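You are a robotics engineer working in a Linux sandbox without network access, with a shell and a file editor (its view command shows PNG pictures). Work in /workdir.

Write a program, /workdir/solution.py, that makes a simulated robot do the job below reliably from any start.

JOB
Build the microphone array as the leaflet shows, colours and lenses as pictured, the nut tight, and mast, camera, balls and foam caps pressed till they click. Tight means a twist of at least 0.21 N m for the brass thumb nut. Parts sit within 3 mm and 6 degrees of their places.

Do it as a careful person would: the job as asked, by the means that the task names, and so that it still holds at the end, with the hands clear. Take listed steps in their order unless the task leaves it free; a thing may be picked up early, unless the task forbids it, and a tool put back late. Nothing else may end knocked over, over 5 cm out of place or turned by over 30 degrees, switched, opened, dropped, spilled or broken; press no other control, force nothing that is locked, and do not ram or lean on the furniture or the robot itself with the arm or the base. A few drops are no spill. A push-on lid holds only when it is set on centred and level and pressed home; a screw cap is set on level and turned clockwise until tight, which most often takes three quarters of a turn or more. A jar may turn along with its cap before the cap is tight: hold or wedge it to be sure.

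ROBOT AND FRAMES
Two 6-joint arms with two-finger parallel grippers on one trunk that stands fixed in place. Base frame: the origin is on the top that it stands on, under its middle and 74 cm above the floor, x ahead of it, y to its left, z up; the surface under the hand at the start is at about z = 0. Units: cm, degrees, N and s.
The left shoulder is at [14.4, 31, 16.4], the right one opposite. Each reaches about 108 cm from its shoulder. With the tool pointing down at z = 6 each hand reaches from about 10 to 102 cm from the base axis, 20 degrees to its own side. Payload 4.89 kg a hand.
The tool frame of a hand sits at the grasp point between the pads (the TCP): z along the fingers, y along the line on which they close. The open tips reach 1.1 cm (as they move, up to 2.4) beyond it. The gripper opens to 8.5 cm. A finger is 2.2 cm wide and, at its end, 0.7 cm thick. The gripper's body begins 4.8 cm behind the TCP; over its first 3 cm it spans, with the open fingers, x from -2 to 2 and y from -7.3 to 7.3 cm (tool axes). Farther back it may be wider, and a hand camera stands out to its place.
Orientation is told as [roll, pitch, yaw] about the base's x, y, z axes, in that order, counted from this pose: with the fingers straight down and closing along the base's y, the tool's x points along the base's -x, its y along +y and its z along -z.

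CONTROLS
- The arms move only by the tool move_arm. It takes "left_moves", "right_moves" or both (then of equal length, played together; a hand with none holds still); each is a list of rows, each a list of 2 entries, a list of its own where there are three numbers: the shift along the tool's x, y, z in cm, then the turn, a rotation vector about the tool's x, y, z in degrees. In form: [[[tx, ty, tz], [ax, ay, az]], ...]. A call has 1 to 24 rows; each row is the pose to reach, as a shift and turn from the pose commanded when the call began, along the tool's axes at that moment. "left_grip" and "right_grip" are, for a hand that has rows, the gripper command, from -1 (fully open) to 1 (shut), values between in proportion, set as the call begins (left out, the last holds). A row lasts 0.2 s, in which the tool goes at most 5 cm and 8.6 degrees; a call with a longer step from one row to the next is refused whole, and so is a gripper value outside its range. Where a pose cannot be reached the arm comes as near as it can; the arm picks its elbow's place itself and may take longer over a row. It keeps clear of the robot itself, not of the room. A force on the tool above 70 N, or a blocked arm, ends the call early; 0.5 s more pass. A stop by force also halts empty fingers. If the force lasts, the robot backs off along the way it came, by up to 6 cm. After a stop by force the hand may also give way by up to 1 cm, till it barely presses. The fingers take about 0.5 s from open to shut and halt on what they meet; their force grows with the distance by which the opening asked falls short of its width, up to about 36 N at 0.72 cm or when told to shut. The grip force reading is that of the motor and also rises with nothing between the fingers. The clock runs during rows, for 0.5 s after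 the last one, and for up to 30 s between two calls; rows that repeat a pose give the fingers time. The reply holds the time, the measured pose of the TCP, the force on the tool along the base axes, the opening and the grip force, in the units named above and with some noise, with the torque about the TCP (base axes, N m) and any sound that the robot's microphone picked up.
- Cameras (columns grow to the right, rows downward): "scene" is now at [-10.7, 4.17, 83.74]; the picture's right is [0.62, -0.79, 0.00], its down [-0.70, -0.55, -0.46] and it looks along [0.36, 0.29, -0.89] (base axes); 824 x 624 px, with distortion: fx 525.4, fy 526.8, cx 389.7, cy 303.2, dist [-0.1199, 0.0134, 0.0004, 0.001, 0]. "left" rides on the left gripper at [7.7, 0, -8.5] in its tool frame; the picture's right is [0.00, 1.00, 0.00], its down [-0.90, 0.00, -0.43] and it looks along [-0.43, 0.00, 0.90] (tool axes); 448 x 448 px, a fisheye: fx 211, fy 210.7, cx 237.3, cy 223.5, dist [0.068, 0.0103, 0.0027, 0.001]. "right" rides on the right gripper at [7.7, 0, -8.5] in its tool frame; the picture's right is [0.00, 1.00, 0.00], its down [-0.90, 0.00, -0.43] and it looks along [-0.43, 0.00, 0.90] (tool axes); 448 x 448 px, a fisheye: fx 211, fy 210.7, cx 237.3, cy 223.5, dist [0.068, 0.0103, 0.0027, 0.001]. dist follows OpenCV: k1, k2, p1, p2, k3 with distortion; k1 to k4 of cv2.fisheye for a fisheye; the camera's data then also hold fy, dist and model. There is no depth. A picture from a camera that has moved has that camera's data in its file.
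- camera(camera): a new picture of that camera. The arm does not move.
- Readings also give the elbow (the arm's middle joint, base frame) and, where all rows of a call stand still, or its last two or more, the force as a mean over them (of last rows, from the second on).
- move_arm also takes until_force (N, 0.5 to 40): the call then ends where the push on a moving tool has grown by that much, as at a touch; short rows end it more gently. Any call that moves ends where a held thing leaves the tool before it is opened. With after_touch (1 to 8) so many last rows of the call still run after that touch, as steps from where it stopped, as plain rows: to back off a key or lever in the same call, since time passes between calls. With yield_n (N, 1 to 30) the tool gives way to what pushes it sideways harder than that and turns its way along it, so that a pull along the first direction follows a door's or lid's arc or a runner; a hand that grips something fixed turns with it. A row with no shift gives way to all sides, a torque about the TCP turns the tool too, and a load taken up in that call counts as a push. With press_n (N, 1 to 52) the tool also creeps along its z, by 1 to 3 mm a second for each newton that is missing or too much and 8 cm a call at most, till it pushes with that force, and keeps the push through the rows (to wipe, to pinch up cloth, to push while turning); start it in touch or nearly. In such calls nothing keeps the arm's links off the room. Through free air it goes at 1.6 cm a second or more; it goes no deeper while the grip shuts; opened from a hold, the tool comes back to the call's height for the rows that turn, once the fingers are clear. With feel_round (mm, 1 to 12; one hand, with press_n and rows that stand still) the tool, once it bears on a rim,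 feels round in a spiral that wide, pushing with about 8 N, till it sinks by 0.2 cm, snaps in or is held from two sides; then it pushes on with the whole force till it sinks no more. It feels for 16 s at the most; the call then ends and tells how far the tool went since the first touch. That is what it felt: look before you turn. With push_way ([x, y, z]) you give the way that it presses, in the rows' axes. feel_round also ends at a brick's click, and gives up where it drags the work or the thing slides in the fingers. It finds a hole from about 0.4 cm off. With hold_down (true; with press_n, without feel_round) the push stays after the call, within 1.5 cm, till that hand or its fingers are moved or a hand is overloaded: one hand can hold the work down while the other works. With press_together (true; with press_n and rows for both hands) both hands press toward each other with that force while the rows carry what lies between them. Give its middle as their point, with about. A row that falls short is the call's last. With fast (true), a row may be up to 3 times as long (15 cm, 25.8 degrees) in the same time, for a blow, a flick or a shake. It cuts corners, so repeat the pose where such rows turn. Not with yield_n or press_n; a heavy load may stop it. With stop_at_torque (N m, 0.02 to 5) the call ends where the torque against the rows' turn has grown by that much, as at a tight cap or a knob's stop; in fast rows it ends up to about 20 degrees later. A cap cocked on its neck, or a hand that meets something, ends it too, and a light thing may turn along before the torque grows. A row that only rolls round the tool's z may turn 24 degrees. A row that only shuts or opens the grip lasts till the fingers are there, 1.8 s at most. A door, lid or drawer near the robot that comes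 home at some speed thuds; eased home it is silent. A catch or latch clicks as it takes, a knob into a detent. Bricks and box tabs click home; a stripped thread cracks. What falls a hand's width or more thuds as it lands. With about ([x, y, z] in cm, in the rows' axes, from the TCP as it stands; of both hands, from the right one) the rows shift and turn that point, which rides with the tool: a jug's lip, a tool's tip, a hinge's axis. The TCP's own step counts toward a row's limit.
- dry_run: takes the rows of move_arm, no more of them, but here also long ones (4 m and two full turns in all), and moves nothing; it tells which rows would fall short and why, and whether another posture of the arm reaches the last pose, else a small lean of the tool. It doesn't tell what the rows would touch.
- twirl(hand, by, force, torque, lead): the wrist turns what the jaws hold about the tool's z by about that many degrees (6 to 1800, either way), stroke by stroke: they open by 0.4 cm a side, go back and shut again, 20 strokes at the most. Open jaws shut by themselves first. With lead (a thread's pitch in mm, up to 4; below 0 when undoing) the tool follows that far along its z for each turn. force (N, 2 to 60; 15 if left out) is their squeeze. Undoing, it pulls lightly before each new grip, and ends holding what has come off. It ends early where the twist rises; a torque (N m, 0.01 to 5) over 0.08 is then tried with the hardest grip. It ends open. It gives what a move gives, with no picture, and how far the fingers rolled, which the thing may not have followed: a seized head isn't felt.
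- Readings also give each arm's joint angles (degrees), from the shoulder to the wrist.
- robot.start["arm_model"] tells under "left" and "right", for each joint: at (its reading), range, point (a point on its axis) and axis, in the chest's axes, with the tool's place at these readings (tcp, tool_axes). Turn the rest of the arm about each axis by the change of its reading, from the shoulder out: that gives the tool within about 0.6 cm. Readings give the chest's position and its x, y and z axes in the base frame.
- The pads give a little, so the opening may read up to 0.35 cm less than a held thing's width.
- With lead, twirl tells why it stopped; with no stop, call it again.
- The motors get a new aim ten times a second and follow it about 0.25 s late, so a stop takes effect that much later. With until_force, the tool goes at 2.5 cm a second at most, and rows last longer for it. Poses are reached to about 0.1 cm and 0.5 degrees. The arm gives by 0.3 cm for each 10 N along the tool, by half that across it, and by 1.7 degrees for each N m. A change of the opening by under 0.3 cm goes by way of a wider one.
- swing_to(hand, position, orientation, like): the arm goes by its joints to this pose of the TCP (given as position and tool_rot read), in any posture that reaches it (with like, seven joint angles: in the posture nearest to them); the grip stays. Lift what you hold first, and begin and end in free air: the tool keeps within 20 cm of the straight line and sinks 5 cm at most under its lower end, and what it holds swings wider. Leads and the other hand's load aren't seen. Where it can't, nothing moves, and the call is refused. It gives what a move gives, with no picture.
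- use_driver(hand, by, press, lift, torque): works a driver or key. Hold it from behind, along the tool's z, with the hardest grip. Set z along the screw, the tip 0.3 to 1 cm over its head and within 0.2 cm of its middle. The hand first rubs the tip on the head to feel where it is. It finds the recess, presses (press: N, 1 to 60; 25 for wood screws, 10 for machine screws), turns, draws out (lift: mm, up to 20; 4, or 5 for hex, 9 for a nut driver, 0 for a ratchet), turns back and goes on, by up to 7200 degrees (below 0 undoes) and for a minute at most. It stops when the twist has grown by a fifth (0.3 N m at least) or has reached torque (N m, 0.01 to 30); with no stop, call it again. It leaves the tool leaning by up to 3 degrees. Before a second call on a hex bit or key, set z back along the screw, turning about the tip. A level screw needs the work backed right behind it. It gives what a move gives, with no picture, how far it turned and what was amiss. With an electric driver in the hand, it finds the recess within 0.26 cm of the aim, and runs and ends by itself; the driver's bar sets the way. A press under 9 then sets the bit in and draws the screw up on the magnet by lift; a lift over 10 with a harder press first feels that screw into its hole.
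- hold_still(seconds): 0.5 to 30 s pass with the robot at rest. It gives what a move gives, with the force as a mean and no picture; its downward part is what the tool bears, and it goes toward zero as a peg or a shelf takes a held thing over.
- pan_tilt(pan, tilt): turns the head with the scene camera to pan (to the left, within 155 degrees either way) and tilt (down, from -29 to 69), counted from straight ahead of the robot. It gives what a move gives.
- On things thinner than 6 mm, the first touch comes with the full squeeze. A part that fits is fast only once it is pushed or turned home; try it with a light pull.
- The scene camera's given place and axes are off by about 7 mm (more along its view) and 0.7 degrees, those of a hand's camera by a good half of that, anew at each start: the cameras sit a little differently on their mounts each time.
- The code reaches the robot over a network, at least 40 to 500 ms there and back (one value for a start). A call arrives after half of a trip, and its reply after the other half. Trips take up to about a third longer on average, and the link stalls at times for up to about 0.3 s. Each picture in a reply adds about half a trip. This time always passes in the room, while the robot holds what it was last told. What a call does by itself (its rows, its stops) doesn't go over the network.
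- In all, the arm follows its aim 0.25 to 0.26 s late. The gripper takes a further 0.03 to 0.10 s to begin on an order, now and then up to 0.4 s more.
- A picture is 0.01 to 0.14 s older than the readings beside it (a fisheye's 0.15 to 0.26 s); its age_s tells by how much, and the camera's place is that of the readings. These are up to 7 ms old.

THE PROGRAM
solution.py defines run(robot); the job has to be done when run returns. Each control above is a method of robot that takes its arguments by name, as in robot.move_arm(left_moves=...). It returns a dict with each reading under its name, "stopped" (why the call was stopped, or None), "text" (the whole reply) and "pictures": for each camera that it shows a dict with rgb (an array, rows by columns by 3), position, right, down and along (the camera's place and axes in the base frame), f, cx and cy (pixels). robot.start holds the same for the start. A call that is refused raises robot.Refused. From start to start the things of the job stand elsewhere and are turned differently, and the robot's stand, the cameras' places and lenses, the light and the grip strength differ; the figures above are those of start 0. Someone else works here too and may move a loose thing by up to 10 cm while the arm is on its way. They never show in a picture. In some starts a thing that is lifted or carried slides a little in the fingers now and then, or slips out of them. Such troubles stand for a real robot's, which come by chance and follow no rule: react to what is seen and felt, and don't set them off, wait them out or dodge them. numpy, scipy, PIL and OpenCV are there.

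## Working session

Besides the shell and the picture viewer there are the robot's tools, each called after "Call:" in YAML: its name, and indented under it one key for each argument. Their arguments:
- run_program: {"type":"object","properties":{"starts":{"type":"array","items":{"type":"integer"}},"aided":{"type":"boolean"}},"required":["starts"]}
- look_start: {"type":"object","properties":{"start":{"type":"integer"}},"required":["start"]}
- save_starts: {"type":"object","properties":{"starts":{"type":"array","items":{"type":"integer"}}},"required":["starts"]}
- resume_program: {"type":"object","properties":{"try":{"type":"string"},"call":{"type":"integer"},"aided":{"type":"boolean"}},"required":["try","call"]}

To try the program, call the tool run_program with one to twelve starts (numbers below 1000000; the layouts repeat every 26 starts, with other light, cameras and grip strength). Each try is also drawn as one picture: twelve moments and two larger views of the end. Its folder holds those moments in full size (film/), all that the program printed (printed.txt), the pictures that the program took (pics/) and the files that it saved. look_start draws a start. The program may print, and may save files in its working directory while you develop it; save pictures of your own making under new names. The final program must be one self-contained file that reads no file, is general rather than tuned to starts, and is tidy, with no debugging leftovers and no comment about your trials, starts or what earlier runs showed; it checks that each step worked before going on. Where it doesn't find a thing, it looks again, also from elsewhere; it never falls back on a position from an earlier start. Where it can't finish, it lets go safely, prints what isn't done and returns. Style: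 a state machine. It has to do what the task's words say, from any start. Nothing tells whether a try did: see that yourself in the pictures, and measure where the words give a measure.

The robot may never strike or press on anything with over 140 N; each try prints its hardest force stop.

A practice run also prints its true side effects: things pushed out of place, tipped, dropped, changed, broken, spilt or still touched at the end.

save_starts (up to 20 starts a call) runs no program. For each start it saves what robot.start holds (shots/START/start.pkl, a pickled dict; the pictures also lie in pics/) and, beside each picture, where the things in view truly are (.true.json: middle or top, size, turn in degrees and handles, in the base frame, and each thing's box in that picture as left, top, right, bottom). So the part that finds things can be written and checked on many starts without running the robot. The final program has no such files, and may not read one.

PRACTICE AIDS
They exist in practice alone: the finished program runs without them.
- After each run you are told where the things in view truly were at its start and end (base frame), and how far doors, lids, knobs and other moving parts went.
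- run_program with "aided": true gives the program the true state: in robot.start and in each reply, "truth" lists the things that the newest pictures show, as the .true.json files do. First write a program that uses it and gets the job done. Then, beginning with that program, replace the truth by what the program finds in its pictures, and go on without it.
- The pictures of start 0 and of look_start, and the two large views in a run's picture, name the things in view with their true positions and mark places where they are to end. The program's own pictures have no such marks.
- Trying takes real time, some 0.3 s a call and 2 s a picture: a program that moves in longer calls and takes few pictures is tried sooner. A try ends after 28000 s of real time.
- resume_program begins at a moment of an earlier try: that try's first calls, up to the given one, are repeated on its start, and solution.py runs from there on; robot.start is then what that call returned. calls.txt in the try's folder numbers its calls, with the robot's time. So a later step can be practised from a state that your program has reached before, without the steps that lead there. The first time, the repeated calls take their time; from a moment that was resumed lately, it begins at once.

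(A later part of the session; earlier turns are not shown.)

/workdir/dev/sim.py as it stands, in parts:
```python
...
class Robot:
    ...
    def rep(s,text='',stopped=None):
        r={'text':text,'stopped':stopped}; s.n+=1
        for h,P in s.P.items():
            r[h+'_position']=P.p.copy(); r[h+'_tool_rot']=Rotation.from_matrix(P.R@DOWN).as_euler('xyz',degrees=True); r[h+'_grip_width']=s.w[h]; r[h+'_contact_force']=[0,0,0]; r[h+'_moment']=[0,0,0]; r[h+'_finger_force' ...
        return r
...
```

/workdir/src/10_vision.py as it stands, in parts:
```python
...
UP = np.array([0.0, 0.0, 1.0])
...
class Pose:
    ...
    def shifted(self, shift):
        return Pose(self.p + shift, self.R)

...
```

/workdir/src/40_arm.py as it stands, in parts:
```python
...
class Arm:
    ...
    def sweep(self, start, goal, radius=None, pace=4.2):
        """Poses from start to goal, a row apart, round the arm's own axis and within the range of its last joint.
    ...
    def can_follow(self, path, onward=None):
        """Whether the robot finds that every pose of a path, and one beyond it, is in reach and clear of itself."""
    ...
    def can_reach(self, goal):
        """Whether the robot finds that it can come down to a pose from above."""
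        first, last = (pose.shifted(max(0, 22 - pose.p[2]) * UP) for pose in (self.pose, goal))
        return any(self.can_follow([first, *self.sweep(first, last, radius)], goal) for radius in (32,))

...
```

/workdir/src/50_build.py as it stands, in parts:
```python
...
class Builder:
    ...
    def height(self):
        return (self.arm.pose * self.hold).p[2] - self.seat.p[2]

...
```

```bash
cd /workdir && cat dev/sim.py dev/dbg.py dev/use.py dev/t5.py dev/t9.py
```

```text
from dev.use import *
import dev.use as U, io, contextlib
S=pickle.load(open('dev/scenes.pkl','rb'))
class Robot:
    class Refused(Exception): pass
    def __init__(s):
        s.P={'left':pointing_down([39.9,51,33.8]),'right':pointing_down([38.4,6,31.7])}; s.w={'left':8.5,'right':8.5}; s.n=0; s.rows=0; s.log=[]
        s.start={**s.rep(),'arm_model':{'left':{'point':[[6,42,0]]},'right':{'point':[[6,-42,0]]}},'chest position':[0,0,16.4]}
    def rep(s,text='',stopped=None):
        r={'text':text,'stopped':stopped}; s.n+=1
        for h,P in s.P.items():
            r[h+'_position']=P.p.copy(); r[h+'_tool_rot']=Rotation.from_matrix(P.R@DOWN).as_euler('xyz',degrees=True); r[h+'_grip_width']=s.w[h]; r[h+'_contact_force']=[0,0,0]; r[h+'_moment']=[0,0,0]; r[h+'_finger_force']=30
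        return r
    def move_arm(s,**k):
        h='left' if 'left_moves' in k else 'right'; rows=np.array(k[h+'_moves']); s.rows+=len(rows)
        d=np.diff(np.r_[np.zeros((1,2,3)),rows],axis=0); assert len(rows)<=24 and np.linalg.norm(d[:,0],axis=1).max()<5 and np.linalg.norm(d[:,1],axis=1).max()<8.6,d
        s.P[h]=s.P[h]*Pose().nudged(rows[-1].ravel())
        if h+'_grip' in k: s.w[h]=s.b.grip.width if k[h+'_grip']>0.99 else (1-k[h+'_grip'])*4.25
        if 'until_force' in k and s.b.hold is not None and s.b.height()<0:
            s.P[h]=s.P[h].shifted(-s.b.height()*UP); return s.rep('heard: snap','touch')
        return s.rep()
    def dry_run(s,**k): s.n+=1; return {'text':'every row'}
    def hold_still(s,**k): return s.rep()
    def twirl(s,**k): return s.rep('rose to the torque','rose to the torque')
U.fit_shape=lambda v,sh,pose,*a,**k: Fit(pose,1,100)
U.tone_share=lambda *a,**k:1.0
U.face_forward=lambda v,p:p
U.calibrate=lambda v,m:(m,0.01)
class FV:
    eye=np.array([0,0,30.])
    def remount(s,m): pass
U.Arm.look=lambda s:FV()
def job(n,verbose=False,edit=None):
    r=Robot(); b=r.b=Builder(r); sc=b.scene; t=time.time(); out=[]
    def leaf(v): sc.leaflet=[Block(Pose(p,R),h,rr) for p,R,h,rr in S[n][1]]; return True
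    def chart(v): sc.free_table=S[n][2]
    def review(v,*a,**k):
        if not sc.parts:
            sc.parts=[Part(KIT[k],Pose(p,R)) for k,p,R in S[n][0]]; sc.place_rack()
            if edit: edit(sc)
    sc.find_leaflet,sc.chart_table,sc.review=leaf,chart,review
    tk=b.take
    def take():
        lean=round(180-b.grip.tool.tilt)
        if lean or b.relay or b.grip.cost>2.5: out.append('%s%s l%d c%.1f%s'%(b.step.name[:5],b.arm.side[0].upper(),lean,b.grip.cost,' RELAY'*b.relay))
        return tk()
    b.take=take
    sd=b.set_down
    def set_down():
        if b.relay: out.append('set %s'%b.seat.p[:2].round())
        return sd()
    b.set_down=set_down
    f=io.StringIO()
    with contextlib.redirect_stdout(f): b.run()
    print(n,'%.0fs'%(time.time()-t),r.n,'calls',r.rows,'rows',b.station.p[:2].round(),'edge',round(sc.aside[0].pose.p[1]+40),' | '.join(out),f.getvalue()[:300].replace('\n','; '),flush=True)
if __name__=='__main__':
    import multiprocessing as mp
    mp.Pool(2).map(job,[int(a) for a in sys.argv[1:]] or range(26),1)


import pickle, time, traceback
np.set_printoptions(precision=2,suppress=True,linewidth=200)
_N=[0,0]; _B=[None]
def L(*a):
    with open('log.txt','a') as f: print(*a,file=f)
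def ps(p): return f"{p.p} y{p.yaw:.1f} t{p.tilt:.1f}"
_TN={'base':'array base','cross':'white cross','camera':'stereo camera'}
def _truth(arm,part,pose):
    T=[t for t in arm.readings.get('truth') or [] if all(w in t['name'] for w in part.kind.name.split())]
    if not T: return ''
    m=pose.apply(part.kind.shape.middle); t=min(T,key=lambda t:np.linalg.norm(np.array(t['centre'])-m))
    return f"true-believed {np.array(t['centre'])-m} yaw {t['yaw']} tilt {t['tilt']}"
_look=Arm.look
def _look2(self):
    v=_look(self); b=_B[0]
    rec=dict(side=self.side,pic=v.picture,mount=self.mounting.copy(),tool=(v.tool.p,v.tool.R),opening=v.opening,t=self.readings['t'],truth=self.readings.get('truth'),state=getattr(b,'_state',None))
    if b is not None:
        rec['parts']=[(p.kind.name,p.pose.p,p.pose.R,p.state) for p in b.scene.parts]
        rec['part']=b.scene.parts.index(b.part) if b.part in b.scene.parts else None
        rec['hold']=(b.hold.p,b.hold.R) if b.hold else None
        rec['step']=b.steps[0].name if b.steps else None
    v.n=_N[0]; _N[0]+=1
    rec['pic']=dict(rec['pic']); rec['pic']['rgb']=cv2.imencode('.jpg',np.ascontiguousarray(rec['pic']['rgb']),[1,97,cv2.IMWRITE_JPEG_SAMPLING_FACTOR,cv2.IMWRITE_JPEG_SAMPLING_FACTOR_444])[1]
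    with open('views.pkl','ab') as f: pickle.dump(rec,f)
    if b is not None and b.part is not None:
        L(f'      view {v.n}', _truth(self,b.part,self.pose*b.hold if b.hold and b.arm is self else b.part.pose))
    return v
Arm.look=_look2
_call=Arm.call
def _call2(self,control,**kw):
    _N[1]+=1
    try: r=_call(self,control,**kw)
    except Exception as e:
        L('      REFUSED',control,e); raise
    if control!='camera':
        h=self.side; l=self.readings
        extra=[x for x in r['text'].split('\n') if x and not x.startswith(('left_','right_','chest','head','t:','left joints','right joints','pictures','truth'))]
        o={k:(len(v) if k.endswith('moves') else v) for k,v in kw.items()}
        L(f"        c{_N[1]} {control[:4]} {o} t{l['t']}",l[h+'_position'],l[h+'_tool_rot'],'F',l[h+'_contact_force'],'w',l[h+'_grip_width'],l[h+'_finger_force'],extra or '')
    return r
Arm.call=_call2
_fit=fit_shape
def fit_shape(views,shape,pose,free,*a,**k):
    f=_fit(views,shape,pose,free,*a,**k)
    import sys
    if sys._getframe(1).f_code.co_name!='sightings':
        nm=[k for k,v in globals().items() if v is shape]
        L(f"      fit {nm[0] if nm else ''} {free} sup {f.support:.2f} n{f.count} change {pose.gap(f.pose)}")
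    return f
_cal=calibrate
def calibrate(v,m):
    r=_cal(v,m); L('      calib',len(v),r); return r
def _wrap(name):
    f=getattr(Builder,name)
    def g(self):
        _B[0]=self; self._state=name; t=time.process_time()
        L(f"{name} [{self.steps[0].name if self.steps else ''}] {self.arm.side} t{self.arm.readings['t']} c{_N[1]}")
        try: r=f(self)
        except Exception as e:
            L('   !!!',repr(e))
            if not isinstance(e,(Trouble,self.robot.Refused)): L(traceback.format_exc())
            raise
        finally:
            dt=time.process_time()-t
            if dt>2: L(f'      cpu {dt:.1f}')
        if name=='take_stock':
            L('      station',self.station.p,'lacking',[k.name for k in self.scene.lacking()])
        if name=='approach' and self.grip: L('      grip',ps(self.grip.tool),'cost %.2f'%self.grip.cost,'open',self.grip.opening,'relay',self.relay,'part',ps(self.part.pose))
        return r
    g.__name__=name; setattr(Builder,name,g)
import re as _re, inspect as _in
for _n,_f in list(vars(Builder).items()):
    if _in.isfunction(_f) and _f.__code__.co_argcount==1 and _n in 'get_bearings take_stock choose search approach sight take lift carry set_down aim insert tighten release next_step recover finish inspect find_work press_home retake put_back verify check'.split(): _wrap(_n)

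_RC=[0]; _RESUME=None; _T0=time.time(); _LIMIT=1500
class _Robot:
    def __init__(s,r): s._r=r; s.start=r.start; s.Refused=r.Refused
    def __getattr__(s,n):
        f=getattr(s._r,n)
        def g(**k):
            _RC[0]+=1; s.n=s.__dict__.get('n',0)+1
            if s.n>1500 or time.time()-_T0>_LIMIT or time.process_time()>900: raise RuntimeError('dev limit')
            r=f(**k)
            if n=='dry_run' and 'every row' not in r['text']: L('        dry',r['text'][r['text'].find('('):][:130])
            return r
        return g
_blk=lambda bs:[(b.pose.p,b.pose.R,b.half,b.radius) for b in bs]
_unblk=lambda bs:[Block(Pose(p,R),h,r) for p,R,h,r in bs]
_choose=Builder.choose
def _choose2(self):
    sc=self.scene
    snap=dict(call=_RC[0],parts=[(p.kind.name,p.pose.p,p.pose.R,p.state) for p in sc.parts],leaflet=_blk(sc.leaflet),rack=_blk(sc.rack),aside=_blk(sc.aside),free=sc.free_table,station=(self.station.p,self.station.R),mounts=(self.left.mounting,self.right.mounting),steps=len(self.steps),arm=self.arm.side)
    with open('snaps.pkl','ab') as f: pickle.dump(snap,f)
    L('   SNAP',_RC[0])
    return _choose(self)
_choose2.__name__='choose'; Builder.choose=_choose2
def restore(robot,s):
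    b=Builder(robot); sc=b.scene; _RC[0]=s['call']
    sc.parts=[Part(KIT[k],Pose(p,R),st) for k,p,R,st in s['parts']]; sc.leaflet=_unblk(s['leaflet']); sc.rack=_unblk(s['rack']); sc.aside=_unblk(s['aside']); sc.free_table=s['free']
    b.station=Pose(*s['station']); b.left.mounting,b.right.mounting=s['mounts']; b.steps=list(STEPS[len(STEPS)-s['steps']:]); b.arm=getattr(b,s['arm'])
    return b
def run(robot):
    robot=_Robot(robot)
    if _RESUME is None: return Builder(robot).run()
    import base64,zlib
    b=restore(robot,pickle.loads(zlib.decompress(base64.b64decode(_RESUME)))); b.get_bearings=b.choose
    if '_hook' in globals(): _hook(b)
    b.run()
import sys,glob,pickle,json,time
sys.path.insert(0,'/workdir')
for f in sorted(glob.glob('/workdir/src/*.py')): exec(compile(open(f).read(),f,'exec'))
from dev.show import mont
np.set_printoptions(precision=2,suppress=True,linewidth=200)
def oldviews(run,idx,mount=np.zeros(6)):
    log=pickle.load(open(glob.glob(f'/workdir/runs/{run:03d}_*/log.pkl')[0],'rb'))
    if idx is None: idx=range(len(log))
    return [View(log[i][2],mount,Pose(*log[i][3]),log[i][4]) for i in idx]
def overlay(v,items,centre=None,r=45,size=448,g=0.7,flip=False,screens=()):
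    if centre is None:
        sh,po=items[0]; centre=po.apply((sh.hull.min(0)+sh.hull.max(0))/2)
    c=v.project(centre); k=size/(2*r)
    M=np.array([[k,0,size/2-k*c[0]],[0,k,size/2-k*c[1]]])
    im=cv2.warpAffine(np.ascontiguousarray(v.picture['rgb']),M,(size,size),flags=cv2.INTER_CUBIC)
    im=(255*(im/255.)**g).astype(np.uint8)
    for sh,po in items:
        pr=Probes(v,sh,po,2,screens)
        for u in pr.pixels@M[:,:2].T+M[:,2]: cv2.circle(im,(int(u[0]*4),int(u[1]*4)),5,(255,0,0),-1,cv2.LINE_AA,2)
    return im[::-1,::-1] if flip else im
def views(run):
    out=[]
    with open(glob.glob(f'/workdir/runs/{run:03d}_*/views.pkl' if isinstance(run,int) else f'/workdir/runs/{run[0]:03d}_start{run[1]}/views.pkl')[0],'rb') as f:
        while True:
            try: r=pickle.load(f)
            except EOFError: break
            out.append(r)
    return out
def mk(r,mount=None):
    p=dict(r['pic']); p['rgb']=cv2.imdecode(p['rgb'],1)
    v=View(p,r['mount'] if mount is None else mount,Pose(*r['tool']),r['opening']); v.rec=r; return v
def raw(r,n=None,size=448):
    im=cv2.imdecode(r['pic']['rgb'],1)
    if size!=448: im=cv2.resize(im,(size,size),interpolation=cv2.INTER_AREA)
    if n is not None: cv2.putText(im,str(n),(2,16),0,0.55,(255,255,0),2)
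    return im
def sheet(run,idx=None,n=6,size=300,g=0.75):
    V=views(run); idx=range(len(V)) if idx is None else idx
    mont([raw(V[i],i,size) for i in idx if i<len(V)],n,g=g)
def survey(n):
    run=16 if n in (0,1,8,11) else 20 if n<15 else 21
    V=views((run,n)); return V[:22] if run==16 else V
def parts(r): return [Part(KIT[k],Pose(p,R),s) for k,p,R,s in r['parts']]
def cur(r):
    p=parts(r)[r['part']]
    if r['hold']: p.pose=Pose(*r['tool'])*Pose(*r['hold'])
    return p
def zoom(run,idx,r=60,size=320,n=5,dots=True,g=0.7):
    V=views(run); ims=[]
    for i in idx:
        v=mk(V[i]); p=cur(V[i]); im=overlay(v,[(p.kind.shape,p.pose)] if dots else [],p.middle,r=r,size=size,g=g).copy()
        cv2.putText(im,f"{i} {V[i]['state']}",(2,16),0,0.55,(0,255,255),2); ims.append(im)
    mont(ims,n)
from dev.use import *
M=pickle.load(open('dev/mounts.pkl','rb'))
def truths(n):
    out=[]
    for r in survey(n):
        for t in r['truth'] or []:
            if not any(o['name']==t['name'] and np.hypot(*(np.array(o['centre'])-t['centre'])[:2])<0.5 for o in out): out.append(t)
    return out
def load(n):
    return [mk(r,M[n]['Ls' if r['side']=='left' else 'Rs']) for r in survey(n)]
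if __name__=='__main__':
    import collections
    for n in (0,7):
        print(collections.Counter(t['name'] for t in truths(n)))
    print([t for t in truths(0) if t['name'].split()[-1] not in ('mount','cap','microphone')])
    ims=[]
    for n in (0,2,3,5,8,11,13,19):
        V=load(n); T=truths(n); seen=set()
        for t in T:
            k=t['name'].split()[-1]
            if k in seen or k not in ('base','cross','mount','cap','ball','mast','nut','camera','microphone'): continue
            seen.add(k)
        for k in ('mount','cap','ball','mast','nut','camera','microphone'):
            ts=[t for t in T if t['name'].endswith(k)]
            if not ts: ims+= [np.zeros((128,128,3),np.uint8)]*2; continue
            c=np.array(ts[0]['centre']); vs=sorted([v for v in V if v.sees(c[None])[0]],key=lambda v:np.linalg.norm(v.eye-c))[:3:2]
            for v in (vs*2)[:2]: ims.append(overlay(v,[],c,r=24,size=128,g=0.8))
    mont(ims,14)
from dev.t5 import *
import multiprocessing as mp
NM={'array base':'base','white cross':'cross','square mast':'mast','brass thumb nut':'nut','stereo camera':'camera','marker ball':'ball','rubber mount':'mount','round foam cap':'cap',**{c+' pencil microphone':c+' microphone' for c in RINGS}}
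def job(n):
    V=load(n); T=truths(n); t=time.time(); out=[]
    sc=Scene([column((6,42),7.5,3),column((6,42),6.3,22.5),column((6,-42),6.3,22.5),column((0,0),5,80)])
    vs=V[1:7]+V[15:22]+[V[11]]
    sc.find_leaflet(vs); sc.review(vs); sc.chart_table(vs+V[7:15])
    msg=[]
    for p in sc.parts:
        m=min(T,key=lambda t:np.hypot(*(t['centre'][:2]-p.pose.p[:2]))); d=p.pose.p[:2]-m['centre'][:2]
        if np.hypot(*d)>0.7 or NM[m['name']]!=p.kind.name: msg.append((p.kind.name,p.pose.p[:2].round(),NM[m['name']] if np.hypot(*d)<2 else ''))
    miss=[t['name'] for t in T if not any(np.hypot(*(t['centre'][:2]-p.pose.p[:2]))<0.7 and NM[t['name']]==p.kind.name for p in sc.parts)]
    S,r=sc.free_table; ok=(S[:,0]>35)&(S[:,1]<20)&(S[:,1]>-30)
    print(n,'%.1fs'%(time.time()-t),len(sc.leaflet),'lack',[k.name for k in sc.lacking()],'miss',miss,msg,S[ok][r[ok].argmax()][:2],r[ok].max().round(1),flush=True)
    return sc
if __name__=='__main__':
    cv2.setNumThreads(1)
    res=mp.Pool(2).map(job,range(26))
    pickle.dump([([(p.kind.name,p.pose.p,p.pose.R) for p in s.parts],[(b.pose.p,b.pose.R,b.half,b.radius) for b in s.leaflet],s.free_table) for s in res],open('dev/scenes.pkl','wb'))
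```

```bash
cd /workdir && cat src/10_vision.py src/20_calib.py; cat dev/ed.py
```

```text
# ---------------------------------------------------------------- poses

DOWN = np.diag([-1.0, 1.0, -1.0])
UP = np.array([0.0, 0.0, 1.0])


def turn(vector):
    """Rotation matrix of a rotation vector in degrees."""
    return Rotation.from_rotvec(vector, degrees=True).as_matrix()


def wrap(angle, period=360.0):
    return (angle + period / 2) % period - period / 2


def heading(angle):
    return np.array([np.cos(np.radians(angle)), np.sin(np.radians(angle)), 0.0])


def bearing(vector):
    return np.degrees(np.arctan2(vector[1], vector[0]))


def unit(vectors):
    return vectors / (np.linalg.norm(vectors, axis=-1, keepdims=True) + 1e-12)


class Pose:
    """A place in cm and a rotation matrix; a * b chains two poses."""

    def __init__(self, place=(0, 0, 0), axes=None):
        self.p = np.array(place, float)
        self.R = np.eye(3) if axes is None else np.array(axes, float)

    def __mul__(self, other):
        return Pose(self.p + self.R @ other.p, self.R @ other.R)

    def inverse(self):
        return Pose(-self.R.T @ self.p, self.R.T)

    def apply(self, points):
        return np.asarray(points, float) @ self.R.T + self.p

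    def shifted(self, shift):
        return Pose(self.p + shift, self.R)

    def nudged(self, change):
        """Shifted by change[:3] and turned about its own place by change[3:], in outer axes."""
        return Pose(self.p + change[:3], turn(change[3:]) @ self.R)

    def gap(self, other):
        """The change that nudges this pose onto the other."""
        return np.r_[other.p - self.p, Rotation.from_matrix(other.R @ self.R.T).as_rotvec(degrees=True)]

    @property
    def yaw(self):
        return np.degrees(np.arctan2(-self.R[0, 1], self.R[1, 1]))

    @property
    def tilt(self):
        return np.degrees(np.arccos(np.clip(self.R[2, 2], -1, 1)))


def standing(place, yaw=0.0):
    """Pose of an upright thing."""
    return Pose(place, turn([0, 0, yaw]))


def pointing_down(place, yaw=0.0, lean=0.0):
    """Pose of a tool with its fingers down; a positive lean, about the closing line, raises the camera's side."""
    return Pose(place, turn([0, 0, yaw]) @ turn([0, lean, 0]) @ DOWN)


def circle(radius, height, count=8, at=(0, 0)):
    return np.array([radius * heading(angle) + [*at, height] for angle in np.arange(count) * 360 / count])


def lattice(xs, ys, zs):
    return np.array(list(itertools.product(xs, ys, zs)), float)


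def around(corners, step):
    """Points at most a step apart along a closed polygon."""
    sides = zip(corners, np.roll(corners, -1, axis=0))
    return np.concatenate([np.linspace(a, b, 1 + int(np.linalg.norm(b - a) / step), endpoint=False) for a, b in sides])


# ---------------------------------------------------------------- solids


@dataclasses.dataclass
class Block:
    """Room that something takes up: a box, widened by a radius across its z axis."""

    pose: Pose
    half: tuple
    radius: float = 0.0

    def placed(self, pose):
        return Block(pose * self.pose, self.half, self.radius)


class Box:
    """A box between two heights, turned about the vertical."""

    def __init__(self, length, width, low, high, at=(0, 0), yaw=0.0):
        self.pose = standing((at[0], at[1], (low + high) / 2), yaw)
        self.half = np.array([length, width, high - low]) / 2
        self.blocks = [Block(self.pose, self.half)]

    def holds(self, points, margin=0.0):
        return (np.abs((points - self.pose.p) @ self.pose.R) < self.half + margin).all(-1)

    def creases(self, spacing):
        points, tangents = [], []
        for axis in range(3):
            count = max(2, int(round(2 * self.half[axis] / spacing)))
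            for signs in itertools.product((-1, 1), repeat=2):
                line = np.tile(np.insert(np.array(signs, float), axis, 0), (count, 1))
                line[:, axis] = (np.arange(count) + 0.5) / count * 1.8 - 0.9
                points.append(self.pose.apply(line * self.half))
                tangents.append(np.tile(self.pose.R[:, axis], (count, 1)))
        return np.concatenate(points), np.concatenate(tangents)

    def limbs(self, eye, spacing):
        return np.zeros((0, 3)), np.zeros((0, 3))


class RoundedBox(Box):
    """An unturned box whose edges are rounded, so that only its outline shows."""

    def __init__(self, length, width, low, high, rounding):
        super().__init__(length, width, low, high)
        self.rounding, self.core = rounding, self.half - rounding

    def holds(self, points, margin=0.0):
        beyond = np.maximum(np.abs(points - self.pose.p) - self.core, 0)
        return np.linalg.norm(beyond, axis=-1) < self.rounding + margin

    def creases(self, spacing):
        return np.zeros((0, 3)), np.zeros((0, 3))

    def limbs(self, eye, spacing):
        points, tangents = super().creases(spacing)
        spine = np.clip(points - self.pose.p, -self.core, self.core)
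        outward = np.sign(spine) * (1 - np.abs(tangents))
        normals = unit(np.cross(tangents, eye - points))
        normals *= np.sign((normals * outward).sum(1, keepdims=True))
        grazed = (normals * outward > -0.05).all(1)
        return (self.pose.p + spine + self.rounding * normals)[grazed], tangents[grazed]


class Lathe:
    """A solid of revolution from its (radius, height) corners, lowest first."""

    def __init__(self, corners, at=(0, 0)):
        self.radii, heights = np.array(corners, float).T
        self.heights = heights + 1e-4 * np.arange(len(heights))
        self.middle = np.array([at[0], at[1], 0.0])
        self.blocks = [
            Block(Pose([*at, (low + high) / 2]), (0, 0, (high - low) / 2), max(first, second))
            for (first, low), (second, high) in zip(corners, corners[1:])
            if high > low
        ]

    def holds(self, points, margin=0.0):
        x, y, z = np.moveaxis(points - self.middle, -1, 0)
        within = (z > self.heights[0] - margin) & (z < self.heights[-1] + margin)
        return within & (np.hypot(x, y) < np.interp(z, self.heights, self.radii) + margin)

    def creases(self, spacing):
        points, tangents = [], []
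        for radius, height in zip(self.radii, self.heights):
            count = max(10, int(round(2 * np.pi * radius / spacing)))
            angle = (np.arange(count) + 0.5) * 2 * np.pi / count
            points.append(np.c_[radius * np.cos(angle), radius * np.sin(angle), np.full(count, height)])
            tangents.append(np.c_[-np.sin(angle), np.cos(angle), np.zeros(count)])
        return np.concatenate(points) + self.middle, np.concatenate(tangents)

    def limbs(self, eye, spacing):
        x, y, z = eye - self.middle
        points, tangents = [np.zeros((0, 3))], [np.zeros((0, 3))]
        for r0, r1, h0, h1 in zip(self.radii, self.radii[1:], self.heights, self.heights[1:]):
            if h1 - h0 < 0.05:
                continue
            cosine = (r0 + (r1 - r0) / (h1 - h0) * (z - h0)) / (np.hypot(x, y) + 1e-9)
            if abs(cosine) >= 1:
                continue
            count = max(1, int(round((h1 - h0) / spacing)))
            for angle in np.arctan2(y, x) + np.array([-1, 1]) * np.arccos(cosine):
                low, high = (np.array([r * np.cos(angle), r * np.sin(angle), h]) for r, h in ((r0, h0), (r1, h1)))
                points.append(low + np.outer((np.arange(count) + 0.5) / count, high - low))
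                tangents.append(np.tile(unit(high - low), (count, 1)))
        return np.concatenate(points) + self.middle, np.concatenate(tangents)


class Sphere:
    def __init__(self, radius, height):
        self.radius, self.middle = radius, np.array([0.0, 0.0, height])
        self.blocks = [Block(Pose(self.middle), (0, 0, radius), radius)]

    def holds(self, points, margin=0.0):
        return np.linalg.norm(points - self.middle, axis=-1) < self.radius + margin

    def creases(self, spacing):
        return np.zeros((0, 3)), np.zeros((0, 3))

    def limbs(self, eye, spacing):
        way = eye - self.middle
        sine = self.radius / np.linalg.norm(way)
        first = unit(np.cross(way, [0.3, 0.5, 0.1]))
        second = np.cross(unit(way), first)
        angle = np.arange(0, 2 * np.pi, spacing / self.radius)[:, None]
        ring = np.cos(angle) * first + np.sin(angle) * second
        points = self.middle + self.radius * (sine * unit(way) + np.sqrt(1 - sine**2) * ring)
        return points, np.cross(unit(way), ring)


def rod(diameter, low, high, at=(0, 0)):
    return Lathe([(diameter / 2, low), (diameter / 2, high)], at)


class Shape:
    """Solids less holes, with the edges that an eye can see of them."""

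    def __init__(self, solids, holes=(), spacing=0.2):
        self.solids, self.holes, self.spacing = solids, holes, spacing
        self.blocks = [block for solid in solids for block in solid.blocks]
        lines = [piece.creases(spacing) for piece in (*solids, *holes)]
        points, tangents = (np.concatenate(part) for part in zip(*lines))
        outlines = [solid.limbs(eye, spacing)[0] for solid in solids for eye in 50 * np.eye(3)]
        self.hull = np.concatenate([points, *outlines])
        self.reach = np.linalg.norm(np.ptp(self.hull, axis=0))
        self.middle = (self.hull.min(0) + self.hull.max(0)) / 2
        first = unit(np.cross(tangents, [0.13, 0.29, 0.95]))
        second = np.cross(tangents, first)
        angle = np.linspace(0, 2 * np.pi, 24, endpoint=False)[:, None, None]
        filled = self.holds(points + 0.04 * (np.cos(angle) * first + np.sin(angle) * second)).mean(0)
        self.sharp = (filled > 0.1) & (filled < 0.9) & (np.abs(filled - 0.5) > 0.03)
        self.points, self.tangents = points, tangents

    def holds(self, points, margin=0.0):
        inside = np.zeros(points.shape[:-1], bool)
        for solid in self.solids:
            inside |= solid.holds(points, margin)
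        for hole in self.holes:
            inside &= ~hole.holds(points, -margin + 1e-3)
        return inside

    def hides(self, points, eye, margin=-0.02):
        """Whether the shape lies between each point and the eye."""
        steps = np.geomspace(0.06, self.reach, 36)[:, None, None]
        return self.holds(points + steps * unit(eye - points), margin).any(0)

    def edges(self, eye):
        lines = [(self.points[self.sharp], self.tangents[self.sharp])]
        lines += [solid.limbs(eye, self.spacing) for solid in self.solids]
        points, tangents = (np.concatenate(part) for part in zip(*lines))
        seen = ~self.hides(points, eye) & (np.abs((tangents * unit(eye - points)).sum(1)) < 0.97)
        return points[seen], tangents[seen]


# ---------------------------------------------------------------- the gripper and its camera

FULL_OPENING = 8.5
LENS = np.array([7.7, 0.0, -8.5])


def tip_reach(opening):
    """How far the fingertips stand beyond the TCP."""
    return np.sqrt(5.75**2 - (opening / 2 - 0.56) ** 2) - 3.3


def finger_blocks(opening):
    """Corners of convex blocks that enclose the fingers and their links, in the tool frame."""
    inner, tip = opening / 2, tip_reach(opening)
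    blocks = []
    for side in (-1, 1):
        for half, outline in (
            (1.1, [(inner, tip), (inner + 0.7, tip), (inner + 1.3, tip - 3.3), (inner, tip - 3.8)]),
            (1.4, [(inner, tip - 3.6), (inner + 1.3, tip - 3.2), (inner + 3.2, tip - 4.8), (inner + 3.2, tip - 5.6)]),
            (2.0, [(inner, tip - 4.2), (inner + 1.3, tip - 4.2), (0.6, -8.0), (2.0, -8.0)]),
            (1.4, [(inner + 2.0, tip - 5.0), (inner + 3.2, tip - 5.0), (7.0, -8.8), (5.0, -8.8)]),
        ):
            blocks.append(np.array([(x, side * y, z) for x in (-half, half) for y, z in outline]))
    return blocks


class View:
    """A picture of a hand camera, with the camera's pose corrected by its measured mounting."""

    def __init__(self, picture, mounting, tool, opening):
        self.picture, self.opening = picture, opening
        axes = np.stack([picture["right"], picture["down"], picture["along"]], 1)
        self.told = Pose(picture["position"], Rotation.from_matrix(axes).as_matrix())
        self.tool = tool
        self.focal = np.array([picture["f"], picture["fy"]])
        self.centre = np.array([picture["cx"], picture["cy"]])
        self.bend = np.r_[1.0, picture["dist"]][::-1]
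        self.rgb = cv2.GaussianBlur(np.asarray(picture["rgb"], np.float32), (0, 0), 0.7)
        self.remount(mounting)

    def remount(self, mounting):
        self.camera = self.told * Pose().nudged(mounting)
        self.eye = self.camera.p
        self.__dict__.pop("clear", None)

    def project(self, points):
        local = (np.asarray(points, float) - self.eye) @ self.camera.R
        off_axis = np.hypot(local[..., 0], local[..., 1]) + 1e-9
        angle = np.arctan2(off_axis, local[..., 2])
        scale = angle * np.polyval(self.bend, angle**2) / off_axis
        return local[..., :2] * scale[..., None] * self.focal + self.centre

    def rays(self, pixels):
        offset = (np.asarray(pixels, float) - self.centre) / self.focal
        bent = np.linalg.norm(offset, axis=-1, keepdims=True) + 1e-9
        angles = np.linspace(0, 1.6, 400)
        angle = np.interp(bent, angles * np.polyval(self.bend, angles**2), angles)
        return np.concatenate([offset / bent * np.sin(angle), np.cos(angle)], -1) @ self.camera.R.T

    def on_plane(self, pixels, height=0.0):
        rays = self.rays(pixels)
        return self.eye + rays * (height - self.eye[2]) / np.minimum(rays[..., 2:], -1e-3)

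    @staticmethod
    def sample(image, pixels):
        """Values of an image at a two-dimensional array of pixels; zero outside of it."""
        return cv2.remap(image, pixels.astype(np.float32), None, cv2.INTER_LINEAR)

    def clear(self):
        """One where the picture shows the room, zero on the gripper and outside the lens."""
        mask = np.zeros(self.rgb.shape[:2], np.uint8)
        cv2.circle(mask, tuple(int(c) for c in self.centre), int(1.12 * self.focal[0]), 1, -1)
        mask[int(self.project(self.tool.apply([2.0, 0, -5.2]))[1]) :] = 0
        for block in finger_blocks(self.opening):
            between = (block[:, None] + block[None]).reshape(-1, 3) / 2
            outline = cv2.convexHull(self.project(self.tool.apply(between)).round().astype(np.int32))
            cv2.fillConvexPoly(mask, outline, 0)
        return cv2.erode(mask, np.ones((5, 5), np.uint8), borderValue=0).astype(np.float32)

    def tones(self):
        return Tones(self)

    def sees(self, points):
        return self.sample(self.clear, self.project(points)[None])[0] > 0.9


def ramp(value, low, high):
    return np.clip((value - low) / (high - low), 0, 1).astype(np.float32)


class Tones:
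    """For each pixel, how much it looks like the table or like one of the parts' colours.

    Colours are counted from the table's own, which takes out the camera's cast and exposure.
    """

    def __init__(self, view):
        logs = np.log(view.rgb + 6)
        light = logs.mean(-1)
        warm, green = logs[..., 0] - logs[..., 2], logs[..., 1] - (logs[..., 0] + logs[..., 2]) / 2
        usable = view.clear > 0
        table = usable & (warm > 0.25) & (warm < 1.1) & (light > np.percentile(light[usable], 95) - 0.7)
        if table.sum() < 500:
            table = usable
        light, warm, green = (x - np.median(x[table]) for x in (light, warm, green))
        self.light = light
        self.wood = ramp(np.maximum(np.abs(warm - 0.03) / 0.27, np.abs(green) / 0.12), 1.2, 0.8) * ramp(light, -0.9, -0.7)
        self.grey = ramp(np.maximum(np.abs(warm + 0.52) / 0.25, np.abs(green + 0.09) / 0.11), 1.2, 0.8)
        self.pale = self.grey * ramp(light, -0.45, -0.2)
        self.dark = self.grey * ramp(light, -0.2, -0.4)
        self.black = self.grey * ramp(light, -0.7, -0.9)
        self.red = ramp(green, -0.14, -0.22) * ramp(warm, -0.15, 0.05)
        self.yellow = ramp(green, 0.09, 0.16) * ramp(warm, 0.12, 0.28)
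        self.green = ramp(green, 0.08, 0.2) * ramp(warm, 0.0, -0.15)
        self.blue = ramp(warm, -0.68, -0.85)


# ---------------------------------------------------------------- fitting shapes to pictures

SLIDE, SLIDE_TURN, ANY_WAY = (0, 1), (0, 1, 5), (0, 1, 2, 3, 4, 5)
PROBE_STEP = 0.5


class Probes:
    """Contrast across a shape's edges in one view, and how each edge moves with the shape."""

    def __init__(self, view, shape, pose, span, screens=()):
        points, tangents = shape.edges(pose.inverse().apply(view.eye))
        points, tangents = pose.apply(points), tangents @ pose.R.T
        seen = view.sees(points) if len(points) else np.zeros(0, bool)
        for screen, place in screens:
            seen &= ~screen.hides(place.inverse().apply(points), place.inverse().apply(view.eye), 0.08)
        self.points, tangents = points[seen], tangents[seen]
        self.offsets = np.arange(-span, span + 0.01, PROBE_STEP)
        self.pixels = view.project(self.points)
        along = unit(view.project(self.points + 0.01 * tangents) - self.pixels)
        self.normals = along[:, ::-1] * [1, -1]
        moved = view.project(self.points + 0.01 * np.eye(3)[:, None]) - self.pixels
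        by_shift = (moved * self.normals).sum(-1).T / 0.01
        self.rates = np.c_[by_shift, np.radians(np.cross(self.points - pose.p, by_shift))]
        self.contrast = np.zeros((0, len(self.offsets)))
        if len(self.points):
            stations = np.arange(-span - PROBE_STEP, span + PROBE_STEP + 0.01, PROBE_STEP)
            line = self.pixels[:, None] + stations[:, None] * self.normals[:, None]
            colour = np.sqrt(sum(view.sample(view.rgb, line + s * along[:, None]) for s in (-1, 0, 1)) / 3 + 60)
            self.contrast = np.linalg.norm(colour[:, 2:] - colour[:, :-2], axis=-1) / (2 * PROBE_STEP)
            self.contrast *= view.sample(view.clear, line[:, 1:-1]) > 0.5

    def peaks(self):
        """Offset in pixels and strength of the edge nearest to each probe's middle."""
        level = self.contrast
        crest = (level[:, 1:-1] >= level[:, :-2]) & (level[:, 1:-1] > level[:, 2:])
        merit = crest * level[:, 1:-1] * np.exp(-((self.offsets[1:-1] / self.offsets[-1] * 1.5) ** 2))
        rows, best = np.arange(len(level)), merit.argmax(1) + 1
        before, top, after = (level[rows, best + step] for step in (-1, 0, 1))
        fine = np.clip(0.5 * (after - before) / np.maximum(2 * top - before - after, 1e-6), -0.5, 0.5)
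        return self.offsets[best] + fine * PROBE_STEP, top * (merit.max(1) > 0)


@dataclasses.dataclass
class Fit:
    pose: Pose
    support: float
    count: int


def fit_shape(views, shape, pose, free, search=0.6, swing=0.0, screens=(), basis=None):
    """Move a shape until its edges lie on those in the views.

    free lists the shifts (0 to 2) and turns (3 to 5) that may change, counted along basis.
    The first search covers that many cm and degrees. support is the share of edges that were met.
    """
    ways = np.kron(np.eye(2), np.eye(3) if basis is None else basis)[:, list(free)]
    if search:
        nearest = min(np.linalg.norm(view.eye - pose.p) for view in views)
        span = np.ceil(min(30, 240 * (1.5 * search + np.radians(swing) * shape.reach / 2) / nearest))
        probes = [Probes(view, shape, pose, span, screens) for view in views]
        contrast = np.concatenate([probe.contrast for probe in probes])
        if len(contrast) < 8:
            return Fit(pose, 0.0, 0)
        contrast = ndimage.gaussian_filter1d(np.tanh(contrast / 0.8), 1.0, axis=1)
        rates = np.concatenate([probe.rates for probe in probes]) @ ways
        limits = [search if index < 3 else swing for index in free]
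        levels = max(3, min(25, int(6000 ** (1 / max(1, np.count_nonzero(limits))))) | 1)
        grid = np.array(list(itertools.product(*(np.linspace(-1, 1, levels) * l if l else [0] for l in limits))))
        pick = np.arange(0, len(rates), 1 + len(rates) // 500)
        column = np.clip(np.rint((grid @ rates[pick].T + span) / PROBE_STEP), 0, contrast.shape[1] - 1).astype(int)
        pose = pose.nudged(ways @ grid[contrast[pick, column].sum(1).argmax()])
    support, count = 0.0, 0
    for span, scatter in ((3.5, 1.5), (2.5, 0.9), (2.0, 0.7), (2.0, 0.7)):
        probes = [Probes(view, shape, pose, span, screens) for view in views]
        count = sum(len(probe.points) for probe in probes)
        if count < 8:
            return Fit(pose, 0.0, count)
        offsets, strength = (np.concatenate(part) for part in zip(*(p.peaks() for p in probes if len(p.points))))
        rates = np.concatenate([probe.rates for probe in probes]) @ ways
        stiffness = np.diag([4.0 if index < 3 else 0.02 for index in free])
        change = np.zeros(len(free))
        for _ in range(5):
            miss = offsets - rates @ change
            weight = np.tanh(strength / 0.6) ** 2 / (1 + (miss / scatter) ** 2) ** 2
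            change = np.linalg.solve((rates.T * weight) @ rates + stiffness, (rates.T * weight) @ offsets)
        pose = pose.nudged(ways @ change)
        support = float(np.mean((strength > 0.15) & (np.abs(miss) < 1.0)))
    return Fit(pose, support, count)


# ---------------------------------------------------------------- calibrating a hand camera on the table's grain


def grid_points(corner, shape, cell, height=0.0):
    """Points of a level grid whose rows run along x and whose columns run along y."""
    x, y = np.meshgrid(np.arange(shape[0]), np.arange(shape[1]), indexing="ij")
    return np.stack([corner[0] + x * cell, corner[1] + y * cell, np.full(x.shape, height)], -1)


def grain_matches(views, span):
    """Pairs of pixels, in two views each, that show the same patch of the table."""
    cell, half = 0.125, 18
    eyes = np.array([view.eye[:2] for view in views])
    corner = eyes.min(0) - 14
    points = grid_points(corner, ((np.ptp(eyes, axis=0) + 28) / cell).astype(int), cell)
    maps = []
    for view in views:
        pixels = view.project(points)
        grey = np.log(view.sample(view.rgb, pixels)[..., 1:].sum(-1) + 10)
        grain = cv2.GaussianBlur(grey, (0, 0), 0.8) - cv2.GaussianBlur(grey, (0, 0), 5)
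        bare = (view.sample(view.tones.wood * view.clear, pixels) > 0.5).astype(np.uint8)
        bare &= np.linalg.norm(points[..., :2] - view.eye[:2], axis=-1) < 1.1 * view.eye[2]
        maps.append((grain, cv2.erode(bare, np.ones((2 * half + 7,) * 2, np.uint8), borderValue=0)))
    matches, wide = [], half + span
    for first, second in itertools.combinations(range(len(views)), 2):
        shared = (maps[first][1] & maps[second][1])[wide:-wide:half, wide:-wide:half]
        spots = np.argwhere(shared) * half + wide
        for row, col in spots[:: 1 + len(spots) // 60]:
            patch = maps[first][0][row - half : row + half + 1, col - half : col + half + 1]
            area = maps[second][0][row - wide : row + wide + 1, col - wide : col + wide + 1]
            likeness = cv2.matchTemplate(area, patch, cv2.TM_CCOEFF_NORMED)
            peak = np.array(np.unravel_index(likeness.argmax(), likeness.shape))
            if likeness.max() < 0.55 or peak.min() < 1 or peak.max() > 2 * span - 1:
                continue
            c = likeness[peak[0] - 1 : peak[0] + 2, peak[1] - 1 : peak[1] + 2].astype(float)
            skew = (c[0, 2] + c[2, 0] - c[0, 0] - c[2, 2]) / 4
            curve = np.array([[2 * c[1, 1] - c[0, 1] - c[2, 1], skew], [skew, 2 * c[1, 1] - c[1, 0] - c[1, 2]]])
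            if np.linalg.det(curve) < 1e-9:
                continue
            fine = np.linalg.solve(curve, [c[2, 1] - c[0, 1], c[1, 2] - c[1, 0]]) / 2
            if np.abs(fine).max() < 1.5:
                spot = points[row, col]
                twin = spot + np.r_[(peak - span + fine) * cell, 0]
                trust = np.linalg.cholesky(curve / np.trace(curve)).T
                matches.append(((first, second), (views[first].project(spot), views[second].project(twin)), trust))
    return matches


def calibrate(views, mounting):
    """The mounting error under which the table looks the same in all views, and the misfit left in cm."""
    misfit = np.inf
    for span, scatter in ((13, 0.08), (6, 0.03), (3, 0.02)):
        for view in views:
            view.remount(mounting)
        matches = grain_matches(views, span)
        if len(matches) < 40:
            return mounting, np.inf
        which, pixels, trust = (np.array(part) for part in zip(*matches))
        local = views[0].rays(pixels) @ views[0].camera.R

        def misses(guess):
            cameras = [view.told * Pose().nudged(guess) for view in views]
            eyes = np.array([camera.p for camera in cameras])[which]
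            rays = np.einsum("nkij,nkj->nki", np.array([camera.R for camera in cameras])[which], local)
            spots = eyes[..., :2] - rays[..., :2] * eyes[..., 2:] / rays[..., 2:]
            return np.r_[np.einsum("nij,nj->ni", trust, spots[:, 0] - spots[:, 1]).ravel(), 0.01 * guess]

        solved = optimize.least_squares(misses, mounting, loss="cauchy", f_scale=scatter)
        mounting, misfit = solved.x, float(np.median(np.linalg.norm(solved.fun[:-6].reshape(-1, 2), axis=1)))
    for view in views:
        view.remount(mounting)
    return mounting, misfit


def sub(f,a,b,n=1):
    f='/workdir/src/'+f if '/' not in f else f
    s=open(f).read(); assert s.count(a)>=1,(f,a); open(f,'w').write(s.replace(a,b,n))
```

View /workdir/start0/pics/000_scene.png

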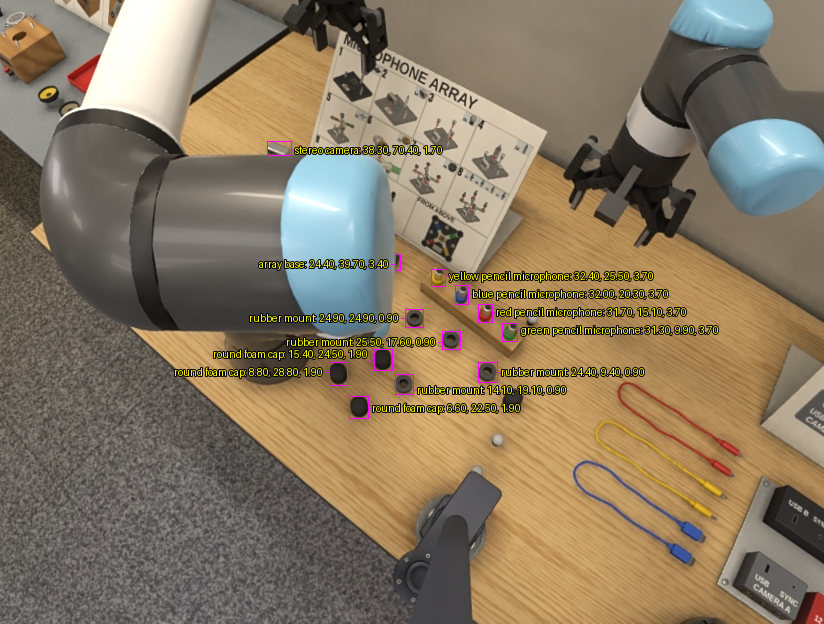

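```bash
cd /workdir && export OMP_NUM_THREADS=1 && python3 - <<'E'
from dev.ed import sub
sub('/workdir/dev/sim.py',"""        if 'until_force' in k and s.b.hold is not None and s.b.height()<0:
            s.P[h]=s.P[h].shifted(-s.b.height()*UP); return s.rep('heard: snap','touch')""","""        if 'until_force' in k and s.b.hold is not None:
            z=(s.P[h]*s.b.hold).p[2]-s.b.seat.p[2]
            if z<0: s.P[h]=s.P[h].shifted(-z*UP); return s.rep('heard: snap','touch')""")
sub('40_arm.py',"return any(self.can_follow([first, *self.sweep(first, last, radius)], goal) for radius in (32,))","return self.can_follow([first, *self.sweep(first, last, 32)], goal)")
E
(time python3 -m dev.t9) 2>&1 | tail -30 | cut -c1-200
```

```text
0 8.2s 2 lack [] miss [] [('ball', array([38.,  9.]), '')] [53.12  2.37] 19.0
4 8.7s 2 lack [] miss [] [('ball', array([14., 14.]), ''), ('cap', array([ 8., 15.]), ''), ('ball', array([25., -1.]), ''), ('ball', array([35.,  4.]), '')] [54.11 -2.13] 18.6
1 7.9s 2 lack [] miss [] [('ball', array([24.,  3.]), ''), ('ball', array([37.,  7.]), ''), ('ball', array([14., 11.]), '')] [54.9 -7.4] 17.1
5 7.9s 2 lack [] miss [] [('ball', array([17., -1.]), ''), ('ball', array([10.,  5.]), ''), ('ball', array([31.,  2.]), '')] [54.    0.85] 19.9
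2 8.5s 2 lack [] miss [] [('ball', array([30., -1.]), ''), ('ball', array([20.,  2.]), ''), ('ball', array([ 7., 15.]), '')] [53.97 -0.52] 19.1
6 8.6s 2 lack [] miss [] [('cap', array([23., 14.]), ''), ('ball', array([22.,  1.]), ''), ('ball', array([26.,  5.]), ''), ('ball', array([9., 0.]), '')] [ 55.57 -10.3 ] 17.5
3 7.9s 2 lack [] miss [] [('ball', array([10.,  9.]), ''), ('ball', array([23.,  3.]), ''), ('ball', array([41., 11.]), '')] [54.69 -1.51] 19.2
7 7.9s 2 lack [] miss [] [('ball', array([25., -1.]), ''), ('ball', array([13.,  6.]), '')] [55.23 -1.8 ] 19.0
8 8.2s 2 lack [] miss [] [('ball', array([22., -3.]), ''), ('ball', array([13., -1.]), ''), ('ball', array([31.,  3.]), '')] [51.71  6.26] 21.9
12 8.8s 2 lack [] miss [] [('ball', array([16.,  1.]), ''), ('ball', array([20., -1.]), ''), ('ball', array([33.,  2.]), '')] [54.89 -4.67] 17.9
9 7.9s 2 lack [] miss [] [('ball', array([24.,  7.]), ''), ('ball', array([26., -2.]), '')] [54.79 -5.53] 17.6
13 7.9s 2 lack [] miss [] [('ball', array([21., -3.]), ''), ('ball', array([18., -0.]), ''), ('ball', array([39.,  8.]), '')] [54.27 -0.3 ] 19.4
10 8.3s 2 lack [] miss [] [('ball', array([15., 10.]), ''), ('ball', array([24., 10.]), ''), ('ball', array([25., -2.]), '')] [47.85  8.1 ] 21.0
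14 8.5s 2 lack [] miss [] [('ball', array([16.,  1.]), ''), ('ball', array([28., -3.]), ''), ('ball', array([11., -0.]), '')] [55.29 -3.1 ] 19.0
11 8.1s 2 lack [] miss [] [('ball', array([14.,  2.]), ''), ('ball', array([21.,  3.]), ''), ('ball', array([43., 14.]), '')] [54.07 -0.73] 19.1
15 8.2s 2 lack [] miss [] [('ball', array([33.,  2.]), '')] [ 55.57 -16.34] 17.0
16 8.1s 2 lack [] miss [] [('ball', array([43.,  7.]), ''), ('ball', array([19., -3.]), ''), ('ball', array([11.,  3.]), '')] [35.96  9.9 ] 20.4
20 7.8s 2 lack [] miss [] [('ball', array([15., -2.]), ''), ('ball', array([29., -2.]), ''), ('ball', array([39., 11.]), '')] [35.77 13.39] 23.5
17 7.7s 2 lack [] miss [] [('cap', array([31.,  6.]), ''), ('ball', array([43.,  7.]), ''), ('ball', array([29., -1.]), ''), ('ball', array([6., 5.]), '')] [51.7   6.43] 21.2
21 7.5s 2 lack [] miss [] [('cap', array([ 9., 12.]), ''), ('ball', array([14.,  1.]), ''), ('ball', array([44.,  6.]), ''), ('ball', array([30.,  6.]), '')] [55.28 -4.92] 18.0
18 7.5s 2 lack [] miss [] [('ball', array([45.,  8.]), ''), ('ball', array([19.,  1.]), '')] [52.07  4.33] 20.9
22 7.5s 2 lack [] miss [] [('ball', array([17., -2.]), ''), ('ball', array([26.,  6.]), ''), ('ball', array([46., 12.]), '')] [52.95  2.91] 19.2
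19 7.6s 2 lack [] miss [] [('ball', array([30., 15.]), ''), ('ball', array([29.,  6.]), '')] [54.36 -0.51] 19.4
23 7.6s 2 lack [] miss [] [('ball', array([24.,  0.]), ''), ('ball', array([34.,  3.]), '')] [54.32 -0.04] 19.5
24 7.6s 2 lack [] miss [] [('cap', array([10.,  7.]), ''), ('ball', array([20., -0.]), ''), ('ball', array([24.,  1.]), ''), ('ball', array([7., 2.]), '')] [53.76  3.76] 20.5
25 7.6s 2 lack [] miss [] [('ball', array([10.,  9.]), ''), ('ball', array([28.,  4.]), ''), ('ball', array([35.,  3.]), '')] [56.05 -2.81] 18.0

real	1m52.712s
user	3m27.815s
sys	0m1.283s
```

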